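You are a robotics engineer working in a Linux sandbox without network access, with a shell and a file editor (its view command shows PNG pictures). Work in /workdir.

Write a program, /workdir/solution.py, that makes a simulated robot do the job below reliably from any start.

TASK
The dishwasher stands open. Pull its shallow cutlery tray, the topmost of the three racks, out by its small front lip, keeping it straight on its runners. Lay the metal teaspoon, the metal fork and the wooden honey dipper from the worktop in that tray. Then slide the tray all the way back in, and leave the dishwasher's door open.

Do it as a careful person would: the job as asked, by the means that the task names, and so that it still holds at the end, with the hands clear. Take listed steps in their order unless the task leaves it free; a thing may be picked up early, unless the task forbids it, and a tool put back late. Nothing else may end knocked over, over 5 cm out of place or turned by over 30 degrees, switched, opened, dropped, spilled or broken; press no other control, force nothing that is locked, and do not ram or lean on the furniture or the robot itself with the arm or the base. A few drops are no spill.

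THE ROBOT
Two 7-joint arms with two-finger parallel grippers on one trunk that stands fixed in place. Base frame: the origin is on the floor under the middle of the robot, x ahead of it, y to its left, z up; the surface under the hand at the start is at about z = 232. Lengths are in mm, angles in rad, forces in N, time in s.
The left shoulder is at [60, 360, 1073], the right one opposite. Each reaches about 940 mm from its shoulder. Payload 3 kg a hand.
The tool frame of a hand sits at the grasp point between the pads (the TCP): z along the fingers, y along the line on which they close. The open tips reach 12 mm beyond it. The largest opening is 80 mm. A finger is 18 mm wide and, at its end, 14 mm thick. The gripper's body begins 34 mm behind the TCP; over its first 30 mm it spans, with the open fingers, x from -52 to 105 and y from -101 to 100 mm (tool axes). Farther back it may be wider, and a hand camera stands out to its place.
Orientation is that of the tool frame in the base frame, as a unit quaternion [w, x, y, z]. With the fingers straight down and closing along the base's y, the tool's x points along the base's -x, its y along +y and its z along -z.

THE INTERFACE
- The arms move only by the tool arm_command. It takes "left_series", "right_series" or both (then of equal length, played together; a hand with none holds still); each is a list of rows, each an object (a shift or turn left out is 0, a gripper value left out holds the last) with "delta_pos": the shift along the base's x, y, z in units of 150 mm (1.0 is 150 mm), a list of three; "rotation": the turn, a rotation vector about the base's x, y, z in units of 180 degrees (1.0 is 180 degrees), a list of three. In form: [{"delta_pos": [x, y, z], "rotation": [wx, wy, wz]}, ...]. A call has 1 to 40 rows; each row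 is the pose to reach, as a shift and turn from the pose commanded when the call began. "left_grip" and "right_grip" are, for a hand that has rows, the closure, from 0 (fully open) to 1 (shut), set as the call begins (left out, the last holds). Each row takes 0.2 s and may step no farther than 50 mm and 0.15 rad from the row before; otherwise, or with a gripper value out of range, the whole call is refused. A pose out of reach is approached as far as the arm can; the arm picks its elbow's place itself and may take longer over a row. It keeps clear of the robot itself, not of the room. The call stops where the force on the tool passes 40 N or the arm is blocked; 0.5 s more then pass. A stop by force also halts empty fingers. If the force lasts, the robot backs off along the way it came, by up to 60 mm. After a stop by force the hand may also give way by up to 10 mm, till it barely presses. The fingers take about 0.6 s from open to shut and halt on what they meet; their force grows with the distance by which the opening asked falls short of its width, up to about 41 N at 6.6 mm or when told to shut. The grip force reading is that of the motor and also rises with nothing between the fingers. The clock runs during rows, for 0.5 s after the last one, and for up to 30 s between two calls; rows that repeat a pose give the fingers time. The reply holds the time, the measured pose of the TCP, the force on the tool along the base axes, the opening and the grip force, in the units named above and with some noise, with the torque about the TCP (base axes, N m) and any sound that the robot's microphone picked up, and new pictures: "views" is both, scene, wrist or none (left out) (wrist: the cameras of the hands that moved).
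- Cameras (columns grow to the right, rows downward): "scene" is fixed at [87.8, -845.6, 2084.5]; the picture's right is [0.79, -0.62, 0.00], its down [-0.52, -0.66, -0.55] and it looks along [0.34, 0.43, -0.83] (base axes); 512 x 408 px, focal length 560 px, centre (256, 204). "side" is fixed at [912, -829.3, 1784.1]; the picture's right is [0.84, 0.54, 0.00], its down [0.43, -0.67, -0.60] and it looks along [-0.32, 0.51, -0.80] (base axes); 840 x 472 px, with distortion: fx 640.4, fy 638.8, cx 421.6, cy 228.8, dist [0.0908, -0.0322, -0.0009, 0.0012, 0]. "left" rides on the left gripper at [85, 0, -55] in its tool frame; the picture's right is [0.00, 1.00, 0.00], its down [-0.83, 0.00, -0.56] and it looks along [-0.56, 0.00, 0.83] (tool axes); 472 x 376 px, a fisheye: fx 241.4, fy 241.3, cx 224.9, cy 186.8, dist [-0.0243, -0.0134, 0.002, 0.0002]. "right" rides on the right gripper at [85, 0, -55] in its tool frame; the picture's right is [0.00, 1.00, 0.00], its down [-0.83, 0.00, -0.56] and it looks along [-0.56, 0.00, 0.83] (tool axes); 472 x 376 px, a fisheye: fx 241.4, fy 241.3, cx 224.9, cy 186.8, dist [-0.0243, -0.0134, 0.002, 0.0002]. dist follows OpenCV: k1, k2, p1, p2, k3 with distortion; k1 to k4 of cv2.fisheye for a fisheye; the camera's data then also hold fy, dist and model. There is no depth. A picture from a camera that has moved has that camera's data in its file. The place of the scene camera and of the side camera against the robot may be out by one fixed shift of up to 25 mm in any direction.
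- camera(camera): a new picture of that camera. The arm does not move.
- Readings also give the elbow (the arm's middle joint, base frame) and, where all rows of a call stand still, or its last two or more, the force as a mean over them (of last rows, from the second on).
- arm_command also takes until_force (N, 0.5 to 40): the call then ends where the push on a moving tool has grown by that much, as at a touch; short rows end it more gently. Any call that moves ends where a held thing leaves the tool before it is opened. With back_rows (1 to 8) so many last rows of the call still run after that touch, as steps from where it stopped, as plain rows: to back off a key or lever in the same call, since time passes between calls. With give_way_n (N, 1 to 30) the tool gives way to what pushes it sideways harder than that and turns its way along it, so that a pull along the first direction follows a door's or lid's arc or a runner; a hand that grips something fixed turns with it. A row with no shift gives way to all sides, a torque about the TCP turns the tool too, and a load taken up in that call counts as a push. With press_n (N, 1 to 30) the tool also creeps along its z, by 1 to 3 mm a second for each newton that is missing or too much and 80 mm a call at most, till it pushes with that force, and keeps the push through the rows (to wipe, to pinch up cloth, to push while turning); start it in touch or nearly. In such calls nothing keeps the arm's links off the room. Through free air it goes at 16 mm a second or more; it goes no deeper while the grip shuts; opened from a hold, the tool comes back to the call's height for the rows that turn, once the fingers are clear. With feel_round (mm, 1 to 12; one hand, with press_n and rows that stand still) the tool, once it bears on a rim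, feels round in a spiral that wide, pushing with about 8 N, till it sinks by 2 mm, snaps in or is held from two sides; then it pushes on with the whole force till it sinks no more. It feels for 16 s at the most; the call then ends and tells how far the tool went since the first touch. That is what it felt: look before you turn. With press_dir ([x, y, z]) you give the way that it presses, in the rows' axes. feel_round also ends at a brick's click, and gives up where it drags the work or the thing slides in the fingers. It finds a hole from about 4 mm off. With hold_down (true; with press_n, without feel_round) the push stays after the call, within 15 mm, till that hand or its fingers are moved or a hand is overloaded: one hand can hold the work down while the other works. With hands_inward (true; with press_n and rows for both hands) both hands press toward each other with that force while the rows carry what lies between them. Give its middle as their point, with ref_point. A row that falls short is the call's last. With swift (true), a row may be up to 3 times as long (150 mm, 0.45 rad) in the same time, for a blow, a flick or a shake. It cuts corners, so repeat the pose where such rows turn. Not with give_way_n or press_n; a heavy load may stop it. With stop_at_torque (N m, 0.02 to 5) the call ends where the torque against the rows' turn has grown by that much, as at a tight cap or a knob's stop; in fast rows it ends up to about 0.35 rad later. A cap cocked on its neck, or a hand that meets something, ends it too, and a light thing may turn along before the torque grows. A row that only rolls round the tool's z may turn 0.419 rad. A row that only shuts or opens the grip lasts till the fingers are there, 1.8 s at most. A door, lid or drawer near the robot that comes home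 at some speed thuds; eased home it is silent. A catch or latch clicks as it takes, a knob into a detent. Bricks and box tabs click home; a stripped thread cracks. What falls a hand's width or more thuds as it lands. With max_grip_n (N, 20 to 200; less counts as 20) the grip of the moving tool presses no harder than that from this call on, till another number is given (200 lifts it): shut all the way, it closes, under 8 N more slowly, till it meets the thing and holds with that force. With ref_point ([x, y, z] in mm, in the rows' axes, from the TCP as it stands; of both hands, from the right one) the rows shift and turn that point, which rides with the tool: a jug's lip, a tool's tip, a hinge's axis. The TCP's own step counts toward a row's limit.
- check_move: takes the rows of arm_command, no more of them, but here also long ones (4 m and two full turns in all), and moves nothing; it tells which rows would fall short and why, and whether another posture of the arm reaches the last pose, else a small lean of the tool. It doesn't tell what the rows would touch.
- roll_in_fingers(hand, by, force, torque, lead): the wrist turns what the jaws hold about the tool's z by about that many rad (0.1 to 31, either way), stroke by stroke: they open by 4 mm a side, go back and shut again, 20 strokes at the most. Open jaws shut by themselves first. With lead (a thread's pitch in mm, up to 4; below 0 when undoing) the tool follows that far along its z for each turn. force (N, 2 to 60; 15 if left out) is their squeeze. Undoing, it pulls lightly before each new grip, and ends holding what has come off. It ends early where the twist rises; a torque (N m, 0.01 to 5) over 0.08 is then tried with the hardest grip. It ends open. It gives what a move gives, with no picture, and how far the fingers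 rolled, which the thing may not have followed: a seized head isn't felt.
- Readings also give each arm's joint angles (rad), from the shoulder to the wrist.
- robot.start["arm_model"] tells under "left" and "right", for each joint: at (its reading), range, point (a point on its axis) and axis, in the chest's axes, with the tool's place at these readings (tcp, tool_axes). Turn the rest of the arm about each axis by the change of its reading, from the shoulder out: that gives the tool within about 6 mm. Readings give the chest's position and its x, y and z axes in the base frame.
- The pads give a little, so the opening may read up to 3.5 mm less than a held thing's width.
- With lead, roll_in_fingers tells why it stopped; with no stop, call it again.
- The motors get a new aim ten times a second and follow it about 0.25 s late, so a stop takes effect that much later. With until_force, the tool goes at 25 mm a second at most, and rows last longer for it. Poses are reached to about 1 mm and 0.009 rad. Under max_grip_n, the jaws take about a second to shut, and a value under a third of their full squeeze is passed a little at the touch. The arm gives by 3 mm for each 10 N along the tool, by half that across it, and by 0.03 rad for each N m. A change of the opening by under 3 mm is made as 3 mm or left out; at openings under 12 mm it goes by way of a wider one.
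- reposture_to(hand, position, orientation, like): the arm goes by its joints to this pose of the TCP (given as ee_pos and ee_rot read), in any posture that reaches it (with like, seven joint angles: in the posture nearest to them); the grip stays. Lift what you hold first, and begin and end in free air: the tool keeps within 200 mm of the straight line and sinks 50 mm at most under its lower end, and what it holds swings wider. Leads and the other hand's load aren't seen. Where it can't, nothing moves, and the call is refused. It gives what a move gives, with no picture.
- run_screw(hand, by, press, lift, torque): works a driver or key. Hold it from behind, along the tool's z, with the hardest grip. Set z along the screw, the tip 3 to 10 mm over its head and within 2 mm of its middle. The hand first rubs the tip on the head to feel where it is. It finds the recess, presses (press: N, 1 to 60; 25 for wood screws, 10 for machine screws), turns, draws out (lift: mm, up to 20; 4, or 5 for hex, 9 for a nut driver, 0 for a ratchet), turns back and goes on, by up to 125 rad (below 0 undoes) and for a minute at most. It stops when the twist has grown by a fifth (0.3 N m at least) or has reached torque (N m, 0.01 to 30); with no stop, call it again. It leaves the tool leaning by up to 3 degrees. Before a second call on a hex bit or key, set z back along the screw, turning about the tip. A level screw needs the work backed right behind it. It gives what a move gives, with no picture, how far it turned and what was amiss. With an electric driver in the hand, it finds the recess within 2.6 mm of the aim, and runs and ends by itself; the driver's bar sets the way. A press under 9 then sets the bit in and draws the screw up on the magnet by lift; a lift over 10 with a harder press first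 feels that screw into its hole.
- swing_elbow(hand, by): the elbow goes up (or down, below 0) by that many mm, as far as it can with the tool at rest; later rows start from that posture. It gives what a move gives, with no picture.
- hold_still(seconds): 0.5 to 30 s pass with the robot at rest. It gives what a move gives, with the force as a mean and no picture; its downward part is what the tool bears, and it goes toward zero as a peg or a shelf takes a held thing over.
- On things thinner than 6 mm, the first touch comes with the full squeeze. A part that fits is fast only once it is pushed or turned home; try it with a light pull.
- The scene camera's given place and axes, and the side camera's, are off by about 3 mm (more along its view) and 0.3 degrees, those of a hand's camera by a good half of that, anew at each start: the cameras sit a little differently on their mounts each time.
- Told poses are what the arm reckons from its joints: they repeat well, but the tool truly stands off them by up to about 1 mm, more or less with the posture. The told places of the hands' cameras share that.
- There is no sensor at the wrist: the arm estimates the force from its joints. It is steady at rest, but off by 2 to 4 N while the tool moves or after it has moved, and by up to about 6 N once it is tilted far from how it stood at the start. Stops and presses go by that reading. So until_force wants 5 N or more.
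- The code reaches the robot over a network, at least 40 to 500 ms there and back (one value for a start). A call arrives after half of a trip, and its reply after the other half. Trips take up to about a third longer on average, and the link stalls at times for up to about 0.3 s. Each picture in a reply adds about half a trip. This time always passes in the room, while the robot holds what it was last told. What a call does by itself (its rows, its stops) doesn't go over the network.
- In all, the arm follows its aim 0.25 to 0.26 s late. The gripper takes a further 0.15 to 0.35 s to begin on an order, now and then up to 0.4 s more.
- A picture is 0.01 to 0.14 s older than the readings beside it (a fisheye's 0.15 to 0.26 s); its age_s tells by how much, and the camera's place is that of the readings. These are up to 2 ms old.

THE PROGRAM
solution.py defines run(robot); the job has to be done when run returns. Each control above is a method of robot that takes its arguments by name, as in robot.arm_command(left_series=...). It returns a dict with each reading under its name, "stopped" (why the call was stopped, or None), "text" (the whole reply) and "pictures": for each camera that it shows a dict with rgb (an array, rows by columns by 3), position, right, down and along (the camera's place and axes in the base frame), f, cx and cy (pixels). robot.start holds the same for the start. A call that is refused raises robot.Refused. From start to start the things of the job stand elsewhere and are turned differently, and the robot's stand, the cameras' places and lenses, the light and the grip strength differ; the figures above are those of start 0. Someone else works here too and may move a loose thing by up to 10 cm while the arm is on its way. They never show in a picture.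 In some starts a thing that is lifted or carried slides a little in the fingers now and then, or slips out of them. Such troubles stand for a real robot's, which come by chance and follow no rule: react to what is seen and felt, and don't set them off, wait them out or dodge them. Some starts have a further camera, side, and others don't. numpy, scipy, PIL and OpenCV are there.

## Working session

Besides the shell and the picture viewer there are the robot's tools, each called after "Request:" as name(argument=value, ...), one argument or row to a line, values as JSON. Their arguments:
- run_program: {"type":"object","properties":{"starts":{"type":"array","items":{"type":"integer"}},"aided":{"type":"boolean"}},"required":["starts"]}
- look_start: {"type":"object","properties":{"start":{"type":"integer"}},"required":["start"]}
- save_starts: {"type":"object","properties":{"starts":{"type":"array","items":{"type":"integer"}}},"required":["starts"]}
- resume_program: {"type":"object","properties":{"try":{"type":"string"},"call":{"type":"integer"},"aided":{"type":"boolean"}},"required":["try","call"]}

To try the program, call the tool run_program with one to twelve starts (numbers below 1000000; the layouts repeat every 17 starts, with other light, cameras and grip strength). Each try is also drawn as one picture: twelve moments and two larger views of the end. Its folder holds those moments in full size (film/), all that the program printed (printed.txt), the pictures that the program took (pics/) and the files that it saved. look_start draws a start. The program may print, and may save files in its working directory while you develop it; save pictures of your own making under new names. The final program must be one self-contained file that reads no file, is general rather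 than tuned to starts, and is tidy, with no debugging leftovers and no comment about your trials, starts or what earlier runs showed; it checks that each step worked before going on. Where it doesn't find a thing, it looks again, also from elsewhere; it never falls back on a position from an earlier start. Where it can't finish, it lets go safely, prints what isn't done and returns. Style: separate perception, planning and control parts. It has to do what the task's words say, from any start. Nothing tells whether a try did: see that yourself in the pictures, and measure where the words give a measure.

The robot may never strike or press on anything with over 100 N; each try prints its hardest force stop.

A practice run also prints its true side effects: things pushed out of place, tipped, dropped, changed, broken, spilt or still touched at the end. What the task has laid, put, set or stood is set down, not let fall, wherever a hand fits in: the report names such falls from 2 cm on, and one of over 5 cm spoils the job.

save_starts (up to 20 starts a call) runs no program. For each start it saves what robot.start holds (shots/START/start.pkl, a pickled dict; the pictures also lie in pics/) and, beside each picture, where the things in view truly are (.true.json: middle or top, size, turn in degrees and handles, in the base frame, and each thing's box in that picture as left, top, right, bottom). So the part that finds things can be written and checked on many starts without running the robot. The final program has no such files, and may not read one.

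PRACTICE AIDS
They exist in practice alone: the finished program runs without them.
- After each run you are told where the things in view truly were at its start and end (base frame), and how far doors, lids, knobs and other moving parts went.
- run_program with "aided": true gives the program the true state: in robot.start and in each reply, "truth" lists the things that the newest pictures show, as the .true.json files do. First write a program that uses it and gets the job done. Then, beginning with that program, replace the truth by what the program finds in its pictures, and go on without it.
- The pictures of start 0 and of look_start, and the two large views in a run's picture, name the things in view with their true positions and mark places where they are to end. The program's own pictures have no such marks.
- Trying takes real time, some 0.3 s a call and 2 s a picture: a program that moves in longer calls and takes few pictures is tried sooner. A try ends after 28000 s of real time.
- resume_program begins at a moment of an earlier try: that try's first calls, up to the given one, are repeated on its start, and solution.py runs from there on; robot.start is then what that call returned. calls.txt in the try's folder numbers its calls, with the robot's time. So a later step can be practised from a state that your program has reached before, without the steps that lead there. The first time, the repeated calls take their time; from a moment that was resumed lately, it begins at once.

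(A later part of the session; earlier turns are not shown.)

View /workdir/view/a.jpg

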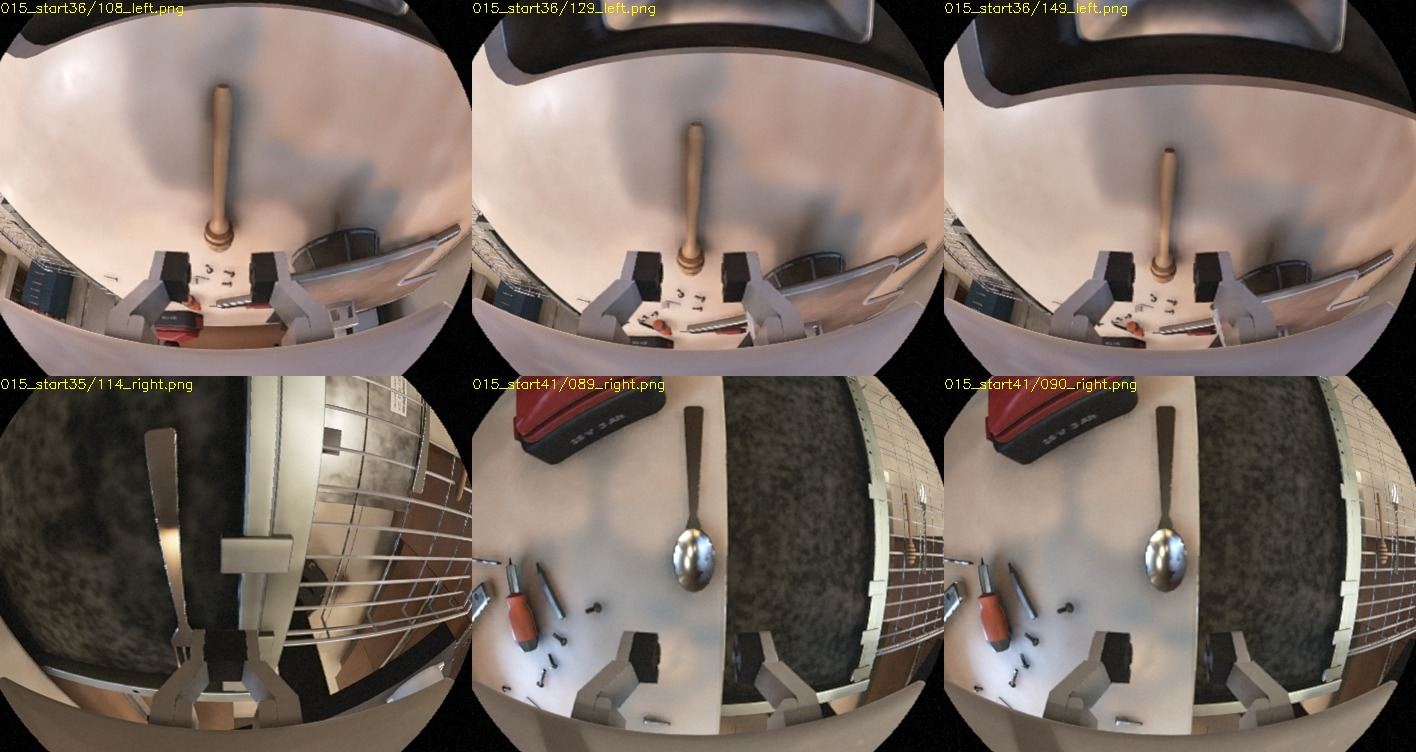

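```bash
cd /workdir && cat mk.sh && wc -l src/* && cat src/a_head.py src/b_see.py
```

```text
#!/bin/bash
# usage: mk.sh [extra files]
cd /workdir
{ for f in src/a_head.py src/b_see.py src/c_plan.py src/d_control.py "$@"; do python -c "import sys;print(open('$f').read().rstrip()+'\n\n')"; done; } | python -c "import sys;print(sys.stdin.read().rstrip())" > solution.py
  191 src/a_head.py
  321 src/b_see.py
  220 src/c_plan.py
   79 src/d_control.py
  329 src/e_job.py
 1140 total
"""Load a teaspoon, a fork and a honey dipper into the cutlery tray of an open dishwasher.

The right hand draws the tray out by its lip, lays the things in it and slides it home. The left
hand surveys the worktop and passes on whatever lies beyond the right hand's reach.
Lengths are in mm, angles in rad, forces in N.
"""
from dataclasses import dataclass, replace
from itertools import combinations, product

import cv2
import numpy as np
from scipy import fft, ndimage, optimize
from scipy.spatial.transform import Rotation

# ================================================================================== geometry

UP = np.array([0.0, 0.0, 1.0])
HAND_DOWN = np.diag([-1.0, 1.0, -1.0])
FINGER_REACH = 12.0         # of the tips beyond the TCP
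FINGER_HALF_WIDTH = 9.0
FULL_OPENING = 80.0


def turn(axis, angle):
    return Rotation.from_rotvec(np.asarray(axis, float) * angle).as_matrix()


def heading(yaw):
    return np.array([np.cos(yaw), np.sin(yaw), 0.0])


def wrap(angle):
    return (angle + np.pi) % (2 * np.pi) - np.pi


def unit(vector):
    return vector / np.linalg.norm(vector)


@dataclass(frozen=True)
class Pose:
    """Of a hand: its TCP and its tool axes as columns."""
    position: np.ndarray
    axes: np.ndarray

    @property
    def yaw(self):
        return np.arctan2(-self.axes[0, 1], self.axes[1, 1])

    def to_base(self, points):
        return np.asarray(points, float) @ self.axes.T + self.position

    def to_local(self, points):
        return (np.asarray(points, float) - self.position) @ self.axes

    def shifted(self, vector):
        return Pose(self.position + vector, self.axes)

    def advanced(self, distance):
        return self.shifted(self.axes[:, 2] * distance)

    def at_height(self, height):
        return self.shifted(UP * (height - self.position[2]))

    def turn_to(self, other):
        return Rotation.from_matrix(other.axes @ self.axes.T).as_rotvec()


def hand_down(position, yaw, lean=0.0):
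    """Fingers down, leaning about the line on which they close; above 0 lifts the camera."""
    return Pose(position, turn(UP, yaw) @ HAND_DOWN @ turn([0, 1, 0], lean))


@dataclass(frozen=True)
class Frame:
    """An upright frame: an origin and a turn about the vertical."""
    origin: np.ndarray
    yaw: float

    @property
    def axes(self):
        return turn(UP, self.yaw)

    def to_base(self, points):
        return np.asarray(points, float) @ self.axes.T + self.origin

    def to_local(self, points):
        return (np.asarray(points, float) - self.origin) @ self.axes

    def at(self, x, y, z=0.0):
        return self.to_base([x, y, z])

    def moved(self, x=0.0, y=0.0, z=0.0, yaw=0.0):
        return Frame(self.at(x, y, z), self.yaw + yaw)

    def at_height(self, height):
        return self.moved(z=height - self.origin[2])


@dataclass(frozen=True)
class Grid:
    """Square cells in the level plane of a frame; rows run along its x, columns along its y."""
    frame: Frame
    xs: tuple
    ys: tuple
    cell: float

    @property
    def shape(self):
        return int((self.xs[1] - self.xs[0]) / self.cell), int((self.ys[1] - self.ys[0]) / self.cell)

    def point(self, row, column):
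        x, y = self.xs[0] + row * self.cell, self.ys[0] + column * self.cell
        return self.frame.to_base(np.stack([x, y, np.zeros_like(x, float)], -1))

    def points(self):
        return self.point(*np.indices(self.shape))

    def index(self, points):
        return (self.frame.to_local(points)[..., :2] - [self.xs[0], self.ys[0]]) / self.cell

    def read(self, values, points, order=1):
        """The values at these points, 0 off the grid."""
        return ndimage.map_coordinates(values, np.moveaxis(self.index(points), -1, 0), order=order)


# ==================================================================================== models

def outline(*strokes, spacing=3.0):
    """Points along polylines of (x, y, z), and the direction of the normal left of each."""
    points, normals = [], []
    for stroke in strokes:
        for start, end in zip(np.array(stroke[:-1], float), np.array(stroke[1:], float)):
            count = max(1, round(np.linalg.norm(end - start) / spacing))
            points += [start + (end - start) * (k + 0.5) / count for k in range(count)]
            normals += [np.arctan2(end[1] - start[1], end[0] - start[0]) + np.pi / 2] * count
    return np.array(points), np.array(normals)


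def both_sides(*strokes):
    return [*strokes, *([(x, -y, z) for x, y, z in stroke] for stroke in strokes)]


class Kind:
    """A piece of cutlery lying flat: x from its middle to its head, z over what it lies on."""
    NECK = 26.0

    def __init__(self, name, length, height, strokes, grips, wooden=False):
        self.name, self.length, self.height, self.wooden = name, length, height, wooden
        self.grips = grips      # (x, width) where it can be pinched, best first
        self.outline = outline(*both_sides(*strokes))
        x, y, _ = self.outline[0].T
        self.quarters = 2 * (x > self.NECK) + (y > 0)
        end = length / 2 + 12
        halo = [(-end, 0), (-end, 16), (self.NECK - 8, 16), (self.NECK + 8, 23), (end, 23), (end, 0)]
        self.halo = outline(*both_sides([(x, y, height) for x, y in halo]))[0]
        self.spine = outline([(-length / 2, 0, height), (length / 2, 0, height)], spacing=5.0)[0]


_BOWL = [(49 - 21 * np.cos(t), 14 * np.sin(t), 7) for t in np.linspace(0.35, np.pi, 12)]
_GROOVES = [[(x, 0, 18), (x, 5, 18)] for x in range(37, 65, 4)]
KINDS = (
    Kind("teaspoon", 140, 3, [[(-70, 0, 2), (-70, 7.3, 2), (17, 3.3, 2), (28, 5, 2)], _BOWL],
         grips=((5, 13), (-10, 13), (-25, 13), (-40, 13), (-55, 14))),
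    Kind("fork", 190, 3,
         [[(-95, 0, 2), (-95, 7.5, 2), (27, 3, 2), (36, 5.5, 2), (48, 12.3, 2), (72, 12, 3),
           (95, 11.5, 7)], [(58, 3.5, 2), (72, 3.5, 3), (95, 3.5, 7)]],
         grips=((0, 13), (15, 13), (-20, 13), (-40, 13), (-60, 13), (-80, 14), (65, 25), (84, 25))),
    Kind("honey dipper", 140, 12,
         [[(-70, 0, 12), (-70, 3, 12), (-62, 4, 12), (25, 3.4, 12), (36, 8, 12), (42, 10.5, 12),
           (50, 12, 12), (60, 10.5, 12), (69, 6, 12), (71, 0, 12)], *_GROOVES],
         grips=((10, 7), (-5, 7), (-20, 7), (-35, 7), (-52, 7)), wooden=True),
)

# The dishwasher's frame: its origin is the middle of the upper edge of its opening, x points
# into the machine and y to the left. Its top has a light metal rim round a dark lid.
OPENING_HEIGHT = 790.0      # of a standard machine; the search for the edge begins there
WORKTOP_HEIGHT = 900.0      # likewise
RAIL = 276.0                # from the middle to the rim at either side
LID = outline([(32, -265, 15), (32, 265, 15)], [(0, 265, 0), (0, -265, 0)],
              [(235, -RAIL, 12), (45, -RAIL, 12)], [(45, RAIL, 12), (235, RAIL, 12)],
              [(260, 265, 10), (260, -265, 10)], spacing=8.0)    # light on the side of the normals
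RIM_TOP, LID_TOP, CEILING = 19.0, 3.5, -10.0
MACHINE_HALF_WIDTH = 298.0
LIP = np.array([39.3, 0.0, -35.0])      # middle of the bar, with the tray shut
LIP_THICKNESS = 12.0
TRAY_FRONT, TRAY_DEPTH, TRAY_HALF_WIDTH = 28.0, 430.0, 248.0    # the front lies behind the lip
TRAY_FLOOR, TRAY_RIM = -54.5, -33.0
TRAY_TRAVEL = 420.0


# ================================================================================ perception

class View:
    """A picture with its camera. A hand's own body and fingers are masked out of it."""

    def __init__(self, picture, tool=None, opening=FULL_OPENING):
        self.position = np.array(picture["position"], float)
        self.axes = np.column_stack([picture["right"], picture["down"], picture["along"]])
        self.focal = np.array([picture["f"], picture.get("fy", picture["f"])], np.float32)
        self.centre = np.array([picture["cx"], picture["cy"]], np.float32)
        self.dist = [float(k) for k in picture.get("dist", np.zeros(5))]
        self.fisheye = picture.get("model") == "fisheye"
        self.colour = np.log(picture["rgb"].astype(np.float32) + 16)
        self.grey = self.colour.mean(-1)
        self.usable = self._usable(tool, opening)

    def _usable(self, tool, opening):
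        height, width = self.colour.shape[:2]
        mask = np.zeros((height, width), np.uint8)
        mask[2:-2, 2:-2] = 1
        if self.fisheye:
            rows, columns = np.indices(mask.shape)
            mask[np.hypot(columns - width / 2, rows - height / 2) > 0.51 * width] = 0
        if tool is not None:
            def pixels(points):
                return self.project(tool.to_base(points)).astype(np.int32)
            for side in (-1, 1):
                finger = [(x, side * (opening / 2 + y), z) for x in (-12, 12) for y, z in
                          ((-2, 14), (16, 14), (29, -18), (29, -34), (-2, -34))]
                cv2.fillConvexPoly(mask, cv2.convexHull(pixels(finger)), 0)
            body = pixels([(22, y, -33) for y in np.linspace(-110, 110, 23)])
            body = body[np.argsort(body[:, 0])]
            cv2.fillPoly(mask, [np.vstack([body, [[width, 2 * height], [0, 2 * height]]])], 0)
        return mask

    def project(self, points):
        local = ((points - self.position) @ self.axes).astype(np.float32)
        flat, depth = local[..., :2], local[..., 2]
        radius = np.hypot(flat[..., 0], flat[..., 1]) + 1e-6
        if self.fisheye:
            angle = np.minimum(np.arctan2(radius, depth), 1.5)
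            k1, k2, k3, k4 = self.dist
            t = angle ** 2
            scale = angle * (1 + t * (k1 + t * (k2 + t * (k3 + t * k4)))) / radius
        else:
            depth = np.maximum(depth, 1.0)
            t = np.minimum((radius / depth) ** 2, 1.0)
            scale = (1 + t * (self.dist[0] + t * self.dist[1])) / depth
        return self.centre + self.focal * flat * scale[..., None]

    def sample(self, points, image=None):
        """The picture's log colours at a 2-D array of points, and where they are to be had."""
        pixels = self.project(points)
        values = cv2.remap(self.colour if image is None else image, pixels, None, cv2.INTER_LINEAR,
                           borderMode=cv2.BORDER_REPLICATE)
        return values, cv2.remap(self.usable, pixels, None, cv2.INTER_NEAREST) > 0

    def cast(self, points, level):
        """Where the lines of sight through these points meet a level plane."""
        rays = points - self.position
        return self.position + rays * ((level - self.position[2]) / rays[..., 2:])


def gradient(image, sigma):
    """The image's slope per cell as complex numbers: rows real, columns imaginary."""
    smooth = cv2.GaussianBlur(image, (0, 0), sigma)
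    return (cv2.Sobel(smooth, cv2.CV_32F, 0, 1) + 1j * cv2.Sobel(smooth, cv2.CV_32F, 1, 0)) / 8


def ridges(field, floor, span):
    """Scales an edge field so that the crest of any clear edge is near 1, whatever its contrast."""
    strongest = cv2.GaussianBlur(cv2.dilate(np.abs(field), np.ones((span, span))), (0, 0), 1)
    return field / (strongest + floor)


def best_placements(field, grid, model, yaws, harmonic, count):
    """The best (score, Frame) for an outline on an edge field, found by correlation.

    The field's phase is the edge's direction times the harmonic: 1 tells light from dark, 2 not.
    """
    points, normals = model
    shape = [fft.next_fast_len(n) for n in field.shape]
    spectrum = fft.fft2(field.astype(np.complex64), shape)
    best, best_yaw = np.full(shape, -np.inf, np.float32), np.zeros(shape, np.float32)
    for yaw in yaws:
        cells = np.rint(points @ turn(UP, yaw).T / grid.cell).astype(int)
        stencil = np.zeros(shape, np.complex64)
        np.add.at(stencil, (cells[:, 0] % shape[0], cells[:, 1] % shape[1]),
                  np.exp(1j * harmonic * (normals + yaw)) / len(points))
        score = fft.ifft2(spectrum * np.conj(fft.fft2(stencil))).real
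        best_yaw[score > best] = yaw
        best = np.maximum(best, score)
    peaks = np.argwhere(best == ndimage.maximum_filter(best, 11))
    peaks = peaks[np.argsort(-best[tuple(peaks.T)])[:count]]
    return [(best[r, c], Frame(grid.point(r, c), grid.frame.yaw + best_yaw[r, c])) for r, c in peaks]


def climb(score, steps):
    """Maximises score(x) from x = 0; the steps give the scale of each parameter."""
    steps = np.array(steps)
    simplex = np.vstack([np.zeros(len(steps)), np.eye(len(steps))])
    result = optimize.minimize(lambda x: -score(x * steps), simplex[0], method="Nelder-Mead",
                               options=dict(initial_simplex=simplex, xatol=0.05, fatol=1e-3))
    return result.x * steps


# ---- the dishwasher

def spot_dishwasher(views):
    """Rough Frames for the dishwasher from views of its top, the best borne out first."""
    grid = Grid(Frame(UP * (OPENING_HEIGHT + 10), 0.0), (0, 1500), (-1300, 700), 5.0)
    found = []
    for view in views:
        colour, seen = view.sample(grid.points())
        field = ridges(gradient(colour.mean(-1), 1.2), 0.03, 7) * seen
        found.append(best_placements(field, grid, LID, np.radians(np.arange(-90, 135, 1.5)), 1, 4))

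    def votes(frame):
        return sum(max((score for score, other in placements if abs(other.yaw - frame.yaw) < 0.1
                        and np.linalg.norm(other.origin - frame.origin) < 60), default=0)
                   for placements in found)
    frames = [frame for placements in found for score, frame in placements if score > 0.25]
    return [frame.moved(z=-10) for frame in sorted(frames, key=votes, reverse=True)]


def cross_section(view, start, end, across, span):
    """Offsets across a line, and how the brightness rises there, averaged along the line."""
    offsets = np.arange(-span, span + 0.1, 0.25)
    points = np.linspace(start, end, 120)[:, None] + offsets[:, None] * across
    values, seen = view.sample(points, view.grey)
    values = values[seen.all(1)]
    if len(values) < 20:
        return offsets, np.zeros(len(offsets))
    return offsets, ndimage.gaussian_filter1d(values.mean(0), 4, order=1) * 4


def align_dishwasher(view, machine):
    """Refines the Frame's turn and its place on the floor on a view from above the front."""
    def front(frame, x, span):
        return cross_section(view, frame.at(x, -250), frame.at(x, 250), frame.axes[:, 0], span)

    turned = [machine.moved(yaw=yaw) for yaw in np.radians(np.arange(-3, 3, 0.1))]
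    machine = max(turned, key=lambda frame: np.sum(front(frame, 20, 35)[1] ** 2))
    offsets, rise = front(machine, 0, 15)
    machine = machine.moved(x=offsets[np.argmax(rise)])
    (offsets, left), (_, right) = (
        cross_section(view, machine.at(45, y, 12), machine.at(235, y, 12), machine.axes[:, 1], 25)
        for y in (RAIL, -RAIL))
    return machine.moved(y=offsets[np.argmax(ndimage.gaussian_filter1d(left - right, 8))])


def sight_opening(view, machine, way):
    """Shifts the Frame one way, onto the edge of the light rim over the dark seal, or None."""
    offsets, rise = cross_section(view, machine.at(0, -100), machine.at(0, 140), way, 25)
    if rise.max() < 0.08:
        return None
    return Frame(machine.origin + way * offsets[np.argmax(rise)], machine.yaw)


# ---- the worktop

def texture(view, points):
    """Fine detail of equal strength everywhere, and where the view has it."""
    grey, seen = view.sample(points, view.grey)
    detail = grey - cv2.GaussianBlur(grey, (0, 0), 3)
    return detail / np.sqrt(cv2.GaussianBlur(detail ** 2, (0, 0), 3) + 0.015 ** 2), seen


def stereo_points(view, others, grid, heights):
    """Points in the base frame on which the view and all the others agree, by a plane sweep."""
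    points = grid.points()
    pattern, seen = texture(view, points)
    scores = []
    for height in heights:
        lifted = view.cast(points, height)
        matches = [cv2.GaussianBlur(pattern * detail * shown, (0, 0), 3)
                   for detail, shown in (texture(other, lifted) for other in others)]
        scores.append(np.min(matches, 0))
    scores = np.array(scores)
    best = scores.argmax(0)
    rival = np.where(np.abs(heights[:, None, None] - heights[best]) > 12, scores, 0).max(0)
    sure = seen & (scores.max(0) > np.maximum(0.4, rival + 0.2))
    steady = ndimage.maximum_filter(best, 5) - ndimage.minimum_filter(best, 5) <= 2
    patches, _ = ndimage.label(sure & steady)
    sure = (patches > 0) & (np.bincount(patches.ravel())[patches] >= 25)
    return view.cast(points[sure], heights[best[sure], None])


def worktop_clouds(views, machine):
    """Stereo points from each three views in a row."""
    clouds = []
    for before, view, after in zip(views, views[1:], views[2:]):
        x, y, _ = machine.to_local(view.position)
        grid = Grid(machine.at_height(WORKTOP_HEIGHT), (x - 40, x + 600), (y - 400, y + 400), 2.0)
        heights = WORKTOP_HEIGHT + np.arange(-36, 150, 3.0)
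        clouds.append(stereo_points(view, (before, after), grid, heights))
    return clouds


def worktop_level(clouds):
    """The height of the worktop, where most points lie, or None."""
    heights = np.concatenate([np.zeros((0, 3)), *clouds])[:, 2]
    if len(heights) < 1000:
        return None
    values, counts = np.unique(np.round(heights), return_counts=True)
    return heights[np.abs(heights - values[counts.argmax()]) < 4].mean() - 1


def worktop_edge(chart):
    """How far behind the dishwasher's front the worktop begins."""
    grid = replace(chart.grid, xs=(180, 320))
    edges, _ = chart.read("edges", grid.points())
    return grid.xs[0] + grid.cell * np.argmax(edges.real.mean(1))


# ---- cutlery

LIKENESS = 0.18     # the least score that counts as having seen a thing


@dataclass(frozen=True)
class Sighting:
    kind: Kind
    frame: Frame
    score: float
    chart: "Chart"

    def gap_to(self, points):
        """The distance of each point from the thing's axis, as seen from above."""
        spine = self.frame.to_base(self.kind.spine)
        return np.linalg.norm(points[:, None, :2] - spine[:, :2], axis=-1).min(1)

    def overlaps(self, other):
        return np.mean(self.gap_to(other.frame.to_base(other.kind.spine)) < 8) > 0.3


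class Overhead:
    """A view redrawn as if from straight above a level surface."""

    def __init__(self, view, grid):
        self.view, self.grid = view, grid
        points = grid.points()
        colour, seen = view.sample(points)
        self.seen = cv2.erode(seen.astype(np.float32), np.ones((5, 5)))
        rays = view.position - points
        self.weight = self.seen * rays[..., 2] ** 2 / (rays ** 2).sum(-1) ** 2 * 300 ** 2
        tensor = (gradient(colour, 1.0) ** 2).mean(-1)
        self.edges = ridges(tensor, 0.02 ** 2, 7)
        self.clutter = np.tanh(np.abs(tensor) / 0.04 ** 2)
        self.warmth = cv2.GaussianBlur(colour[..., 0] - colour[..., 2], (0, 0), 1.5)


class Chart:
    """What several views show of one level surface, the nearer and steeper counting for more."""

    def __init__(self, views, grid):
        self.grid, self.level = grid, grid.frame.origin[2]
        self.overheads = [Overhead(view, grid) for view in views]

    def read(self, layer, points):
        """A layer's values at these points, and whether any view shows them."""
        total = weights = 0
        for overhead in self.overheads:
            cast = overhead.view.cast(points, self.level)
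            weight = self.grid.read(overhead.weight, cast)
            total = total + weight * self.grid.read(getattr(overhead, layer), cast)
            weights = weights + weight
        return total / (weights + 1e-6), weights > 0.02

    def support(self, kind, frame):
        """How well edges bear out each quarter of the outline, and what share of it is in view."""
        points, normals = kind.outline
        edges, seen = self.read("edges", frame.to_base(points))
        along = (edges * np.exp(-2j * (normals + frame.yaw - self.grid.frame.yaw))).real * seen
        shown = np.bincount(kind.quarters, seen)
        return (np.bincount(kind.quarters, along) / np.maximum(shown, 1),
                shown / np.bincount(kind.quarters))

    def woodiness(self, kind, frame):
        """From 0 to 1: whether the thing is more orange than what lies to both sides of it."""
        lines = frame.to_base([kind.spine + [0, y, 0] for y in (0, -22, 22)])
        warmth, seen = self.read("warmth", lines)
        excess = (warmth[0] - warmth[1:].max(0))[seen.all(0)]
        return np.clip((np.median(excess) - 0.12) / 0.12, 0, 1) if len(excess) else 0.5

    def fit(self, kind, frame):
        """The Sighting of a kind near a first guess."""
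        def merit(x):
            support, shown = self.support(kind, frame.moved(*x))
            return support @ shown / max(shown.sum(), 2) - (x[2] / 40) ** 2

        frame = frame.moved(*climb(merit, (4.0, 1.0, 2.0, 0.015)))
        support, shown = self.support(kind, frame)
        shape = np.prod(np.maximum(support * np.minimum(1, 2 * shown), 0.02)) ** 0.25
        clutter, seen = self.read("clutter", frame.to_base(kind.halo))
        apart = 1 - (clutter * seen).sum() / max(seen.sum(), 1)
        wood = self.woodiness(kind, frame)
        material = 0.3 + 0.7 * (wood if kind.wooden else 1 - wood)
        return Sighting(kind, frame.at_height(self.level), shape * apart * material, self)

    def candidates(self, kind, count):
        """Likely Sightings of a kind anywhere on the surface."""
        grid = replace(self.grid, cell=2.0)
        edges, _ = self.read("edges", grid.points() + UP * kind.height)
        placements = best_placements(ndimage.gaussian_filter(edges, 0.5), grid, kind.outline,
                                     np.radians(np.arange(0, 360, 3)), 2, count)
        return [self.fit(kind, frame) for _, frame in placements]


def identify(charts, kinds, doubted):
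    """The best Sightings of as many of the kinds as are to be seen, no two on the same thing."""
    def merit(sighting):
        doubts = sum(other.kind is sighting.kind and other.overlaps(sighting) for other in doubted)
        return sighting.score * 0.8 ** doubts

    options = [[None] + [sighting for chart in charts for sighting in chart.candidates(kind, 12)
                         if merit(sighting) > LIKENESS] for kind in kinds]
    choices = ([sighting for sighting in choice if sighting] for choice in product(*options))
    return max((choice for choice in choices
                if not any(one.overlaps(other) for one, other in combinations(choice, 2))),
               key=lambda choice: sum(map(merit, choice)))
```

```bash
cd /workdir && cat src/c_plan.py src/d_control.py
```

```text
# ================================================================================== planning

def in_steps(start, targets, step, turn_step):
    """Poses along straight legs through the targets, no farther apart than the steps."""
    path = []
    for begin, end in zip([start, *targets], targets):
        shift, rotation = end.position - begin.position, begin.turn_to(end)
        count = int(max(np.linalg.norm(shift) / step, np.linalg.norm(rotation) / turn_step)) + 1
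        path += [Pose(begin.position + shift * share, turn(rotation, share) @ begin.axes)
                 for share in np.arange(1, count + 1) / count]
    return path


class Reach:
    """What one arm can do with its fingers pointing roughly down."""
    HAND_LENGTH = 207.0     # from the wrist's bend to the TCP
    WRIST_OFFSET = 88.0
    STRETCH = 708.0         # from the shoulder to the wrist

    def __init__(self, start, side, pose):
        model = start["arm_model"][side]
        self.shoulder = start["chest position"] + model["point"][0] @ np.array(start["chest axes"])
        low, high = model["range"][6]
        sense = -np.sign(np.dot(model["axis"][6], model["tool_axes"][2]))
        self.twist_limit = (high - low) / 2
        self.mid_twist = pose.yaw - self.bearing(pose) - sense * (model["at"][6] - (low + high) / 2)

    def _wrist(self, pose):
        return pose.advanced(-self.HAND_LENGTH).position - self.shoulder

    def bearing(self, pose):
        wrist = self._wrist(pose)
        return np.arctan2(wrist[1], wrist[0])

    def twist(self, pose):
        """How far the last joint stands from the middle of its range."""
        return wrap(pose.yaw - self.bearing(pose) - self.mid_twist)

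    def slack(self, pose):
        """How much farther the arm could stretch."""
        wrist = self._wrist(pose)
        along = wrist @ pose.axes[:, 2]
        across = np.linalg.norm(wrist - along * pose.axes[:, 2])
        return self.STRETCH - np.hypot(across - self.WRIST_OFFSET, along)

    def allows(self, *poses):
        return all(self.slack(pose) > 15 and abs(self.twist(pose)) < self.twist_limit - 0.35
                   for pose in poses)

    def drawn_in(self, pose, slack):
        """The pose, brought toward the shoulder if it leaves less than this slack."""
        return pose.shifted(-heading(self.bearing(pose)) * max(0, slack - self.slack(pose)))

    def swing(self, start, goal):
        """Poses on a straight way to the goal that turn the way round which the wrist allows."""
        sweep = (self.twist(goal) - self.twist(start)
                 + wrap(self.bearing(goal) - self.bearing(start)))
        tilt = start.turn_to(Pose(goal.position, turn(UP, -sweep) @ goal.axes))
        count = int(abs(sweep)) + 1
        return [Pose(start.position + (goal.position - start.position) * share,
                     turn(UP, sweep * share) @ turn(tilt, share) @ start.axes)
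                for share in np.arange(1, count + 1) / count]


def pointing_in(machine, place, pitch):
    """The hand at this place of the machine's frame, its fingers one above the other."""
    level = hand_down(machine.to_base(place), machine.yaw, -np.pi / 2 - pitch)
    return Pose(level.position, level.axes @ turn(UP, np.pi / 2))


def block(xs, ys, z, spacing=8):
    """Points that fill a rectangle."""
    xs, ys = (np.linspace(*ends, int((ends[1] - ends[0]) / spacing) + 2) for ends in (xs, ys))
    return np.array(list(product(xs, ys, [z])))


HAND_BODY = np.vstack([block((-22, 22), (-101, 101), -34), block((22, 105), (-25, 25), -36),
                       block((-52, 35), (-101, 101), -62), block((-55, 55), (-55, 55), -130)])


class Terrain:
    """How high the worktop, what stands on it, the dishwasher and its drawn tray reach."""

    def __init__(self, machine, level, edge, clouds):
        self.machine, self.level, self.edge = machine, level, edge
        self.grid = Grid(machine, (-600, 1100), (-600, 1100), 4.0)
        x, y, _ = np.moveaxis(machine.to_local(self.grid.points()), -1, 0)
        maps = np.full((len(clouds) + 1, *self.grid.shape), level)
        for heights, cloud in zip(maps, clouds):
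            cells = np.clip(np.rint(self.grid.index(cloud)).astype(int), 0, len(heights) - 1)
            np.maximum.at(heights, tuple(cells.T), cloud[:, 2])
        confirmed = np.sort(ndimage.maximum_filter(maps, (1, 5, 5)), 0)[-2]
        beside = np.abs(y) > MACHINE_HALF_WIDTH + 80
        self.heights = np.select([x > edge - 10, beside, x > -10], [confirmed, level,
                                 machine.origin[2] + RIM_TOP], machine.origin[2] + TRAY_RIM)

    def headroom(self, points):
        """By how much the lowest of the points clears what lies under it."""
        return np.min(points[:, 2] - self.grid.read(self.heights, points, order=0))

    def hug(self, path, load, clearance):
        """The path at such heights that the hand and its load (tool frame) keep this clearance."""
        points = np.vstack([HAND_BODY, load])
        heights = [pose.position[2] + clearance - self.headroom(pose.to_base(points))
                   for pose in path]
        heights = np.minimum(ndimage.maximum_filter1d(heights, 3), self.level + 140)
        return [pose.at_height(height) for pose, height in zip(path, heights)]

    def lookout(self, x, y, height):
        """The hand so high over the worktop, its camera looking down and toward the wall."""
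        return hand_down(self.machine.at_height(self.level).at(x, y, height), self.machine.yaw)


HOVER = 60.0        # over a thing, to look at it
STRIP = 55.0        # behind the worktop's edge, where things are carried and passed on


@dataclass(frozen=True)
class Grasp:
    """A way of pinching a thing across its axis."""
    x: float
    width: float
    flip: float
    lean: float

    @property
    def opening(self):
        return self.width + 20

    def pose(self, frame):
        """The hand on a thing at this Frame, the fingertips touching the surface."""
        pose = hand_down(frame.at(self.x, 0), frame.yaw + self.flip, self.lean)
        return pose.advanced(-FINGER_REACH).shifted(UP * FINGER_HALF_WIDTH * abs(np.sin(self.lean)))

    def footprint(self, frame):
        """Where the open fingers come down."""
        inner = self.opening / 2
        pad = block((self.x - 12, self.x + 12), (inner, inner + 17), 2, spacing=3)
        return frame.to_base(np.vstack([pad, pad * [1, -1, 1]]))

    def load(self, kind):
        """The held thing's underside in the tool frame."""
        frame = Frame(np.zeros(3), 0.0)
        return self.pose(frame).to_local(block((-kind.length / 2, kind.length / 2), (-20, 20), 0))


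def best_grasp(reach, terrain, sighting, others, failures):
    """The (cost, Grasp) that suits this arm best; the cost is infinite if it cannot reach."""
    best, frame = (np.inf, None), sighting.frame
    leans = np.radians([0, 8, -8, 15, -15, 22, 30])
    for (rank, grip), flip, lean in product(enumerate(sighting.kind.grips), (0, np.pi), leans):
        grasp = Grasp(*grip, flip, lean)
        pose, footprint = grasp.pose(frame), grasp.footprint(frame)
        if not reach.allows(pose, pose.shifted(UP * HOVER)):
            continue
        headroom = terrain.headroom(pose.to_base(HAND_BODY))
        gap = min((other.gap_to(footprint).min() for other in others), default=np.inf)
        overhang = terrain.edge + 10 - terrain.machine.to_local(frame.at(grasp.x, 0))[0]
        cost = (rank + 7 * abs(lean) + 0.2 * abs(reach.twist(pose))
                + np.clip(0.6 * (15 - headroom), 0, 20) + np.clip(16 - gap, 0, 20)
                + 20 * (overhang > 0 and frame.origin[2] > terrain.level - 30)
                + 15 * sighting.chart.read("clutter", footprint)[0].mean()
                + 1.5 * failures.count(grasp))
        best = min(best, (cost, grasp), key=lambda option: option[0])
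    return best


def best_turn(reach, grasp, start, frame):
    """The Frame or its reverse, whichever the arm reaches with less turning; None if neither."""
    frames = [frame.moved(yaw=yaw) for yaw in (0, np.pi)]
    return min((frame for frame in frames if reach.allows(grasp.pose(frame))), default=None,
               key=lambda frame: abs(reach.twist(grasp.pose(frame)) - reach.twist(start)))


def passing_places(reach, terrain, chart, sighting):
    """Frames on bare worktop, along its edge, where this arm can take the thing; best first."""
    half = sighting.kind.length / 2 + 15
    area, grasp = block((-half, half), (-38, 38), 2, spacing=3), Grasp(0, 0, 0, 0)
    places = []
    for y in range(100, 800, 15):
        frame = terrain.machine.at_height(terrain.level).moved(terrain.edge + STRIP, y, 0, np.pi / 2)
        points = frame.to_base(area)
        clutter, seen = chart.read("clutter", points)
        clutter = (clutter * (sighting.gap_to(points) > 20)).mean()
        if seen.all() and reach.slack(grasp.pose(frame).shifted(UP * HOVER)) > 22:
            places.append((clutter + y * 2e-5, frame))
    return [frame for cost, frame in sorted(places, key=lambda place: place[0]) if cost < 0.05]


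def tray_place(machine, laid):
    """A Frame across the drawn tray, as far as may be from what lies in it."""
    frames = [machine.moved(x, 20, TRAY_FLOOR, np.pi / 2) for x in (-135, -210, -285)]
    return max(frames, key=lambda frame: min(
        [60] + [other.gap_to(frame.to_base(other.kind.spine)).min() for other in laid]))


def carry_path(reach, terrain, start, goal, load):
    """A low way for a held thing that stays over the worktop, the dishwasher and its tray."""
    machine = terrain.machine
    x, y, z = machine.to_local(start.position)
    to_tray = machine.to_local(goal.position)[0] < 0
    corners = []
    if x > terrain.edge:
        corners.append((terrain.edge + STRIP, y))
        if to_tray:
            corners += [(terrain.edge + STRIP, min(y, MACHINE_HALF_WIDTH)), (terrain.edge - 70, 200)]
    poses = [start] + [reach.drawn_in(Pose(machine.at(*corner, z), start.axes), 25)
                       for corner in corners]
    poses += reach.swing(poses[-1], goal.at_height(start.position[2]))
    return terrain.hug(in_steps(start, poses, 30, 0.13), load, 30)


def travel_path(reach, start, goal, height):
    """A way for an empty hand: up to this height, across, and down."""
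    up, over = (reach.drawn_in(pose.at_height(max(pose.position[2], height)), slack)
                for pose, slack in ((start, 30), (goal, 30)))
    if np.linalg.norm(start.turn_to(goal)) < 0.3:
        return [up, over, goal]
    inner_up, inner_over = reach.drawn_in(up, 110), reach.drawn_in(over, 110)
    return [up, inner_up, *reach.swing(inner_up, inner_over), over, goal]
# =================================================================================== control

class Trouble(Exception):
    """A step did not work out."""


class Arm:
    """Moves one hand and reads its senses."""
    ROWS_PER_CALL = 20
    TURN_PER_ROW = 0.14
    TOUCH_FORCE = 6.0

    def __init__(self, robot, side):
        self.robot, self.side, self.reply = robot, side, robot.start
        self.reach = Reach(robot.start, side, self.pose)

    def _read(self, name):
        return np.array(self.reply[f"{self.side}_{name}"], float)

    @property
    def pose(self):
        return Pose(self._read("ee_pos"),
                    Rotation.from_quat(np.roll(self._read("ee_rot"), -1)).as_matrix())

    @property
    def force(self):
        return self._read("ft_force")

    @property
    def opening(self):
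        return float(self._read("width"))

    def _command(self, rows, opening=None, **options):
        options[f"{self.side}_series"] = rows
        if opening is not None:
            options[f"{self.side}_grip"] = 1 - opening / FULL_OPENING
        self.reply = self.robot.arm_command(**options)
        return self.reply["stopped"]

    def follow(self, *targets, step=45.0, **options):
        """Goes through these poses in rows of at most step. Returns why it stopped, or None."""
        path = in_steps(self.pose, targets, step, self.TURN_PER_ROW)
        for first in range(0, len(path), self.ROWS_PER_CALL):
            origin = self.pose
            rows = [{"delta_pos": ((pose.position - origin.position) / 150).tolist(),
                     "rotation": (origin.turn_to(pose) / np.pi).tolist()}
                    for pose in path[first:first + self.ROWS_PER_CALL]]
            stopped = self._command(rows, **options)
            if stopped:
                return stopped
        return None

    def go(self, *targets, **options):
        """Like follow, for free air: it is trouble not to arrive."""
        stopped = self.follow(*targets, **options)
        if not stopped and self.distance_to(targets[-1]) > 2:
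            stopped = self.follow(targets[-1])
        if stopped or self.distance_to(targets[-1]) > 5:
            raise Trouble(f"the {self.side} hand did not get where it was sent ({stopped})")

    def travel(self, goal, height, **options):
        self.go(*travel_path(self.reach, self.pose, goal, height), **options)

    def distance_to(self, target):
        return max(np.linalg.norm(target.position - self.pose.position),
                   np.linalg.norm(self.pose.turn_to(target)) * 100)

    def feel(self, shift, force=TOUCH_FORCE):
        """Creeps by this shift or until it touches something. Returns whether it touched."""
        step = max(1.5, np.linalg.norm(shift) / (self.ROWS_PER_CALL - 1))
        return bool(self.follow(self.pose.shifted(shift), step=step, until_force=force))

    def set_opening(self, opening):
        self._command([{}], opening)

    def look(self):
        """A View from the hand, after a pause in which it comes to rest."""
        self._command([{}], views="wrist")
        return View(self.reply["pictures"][self.side], self.pose, self.opening)
```

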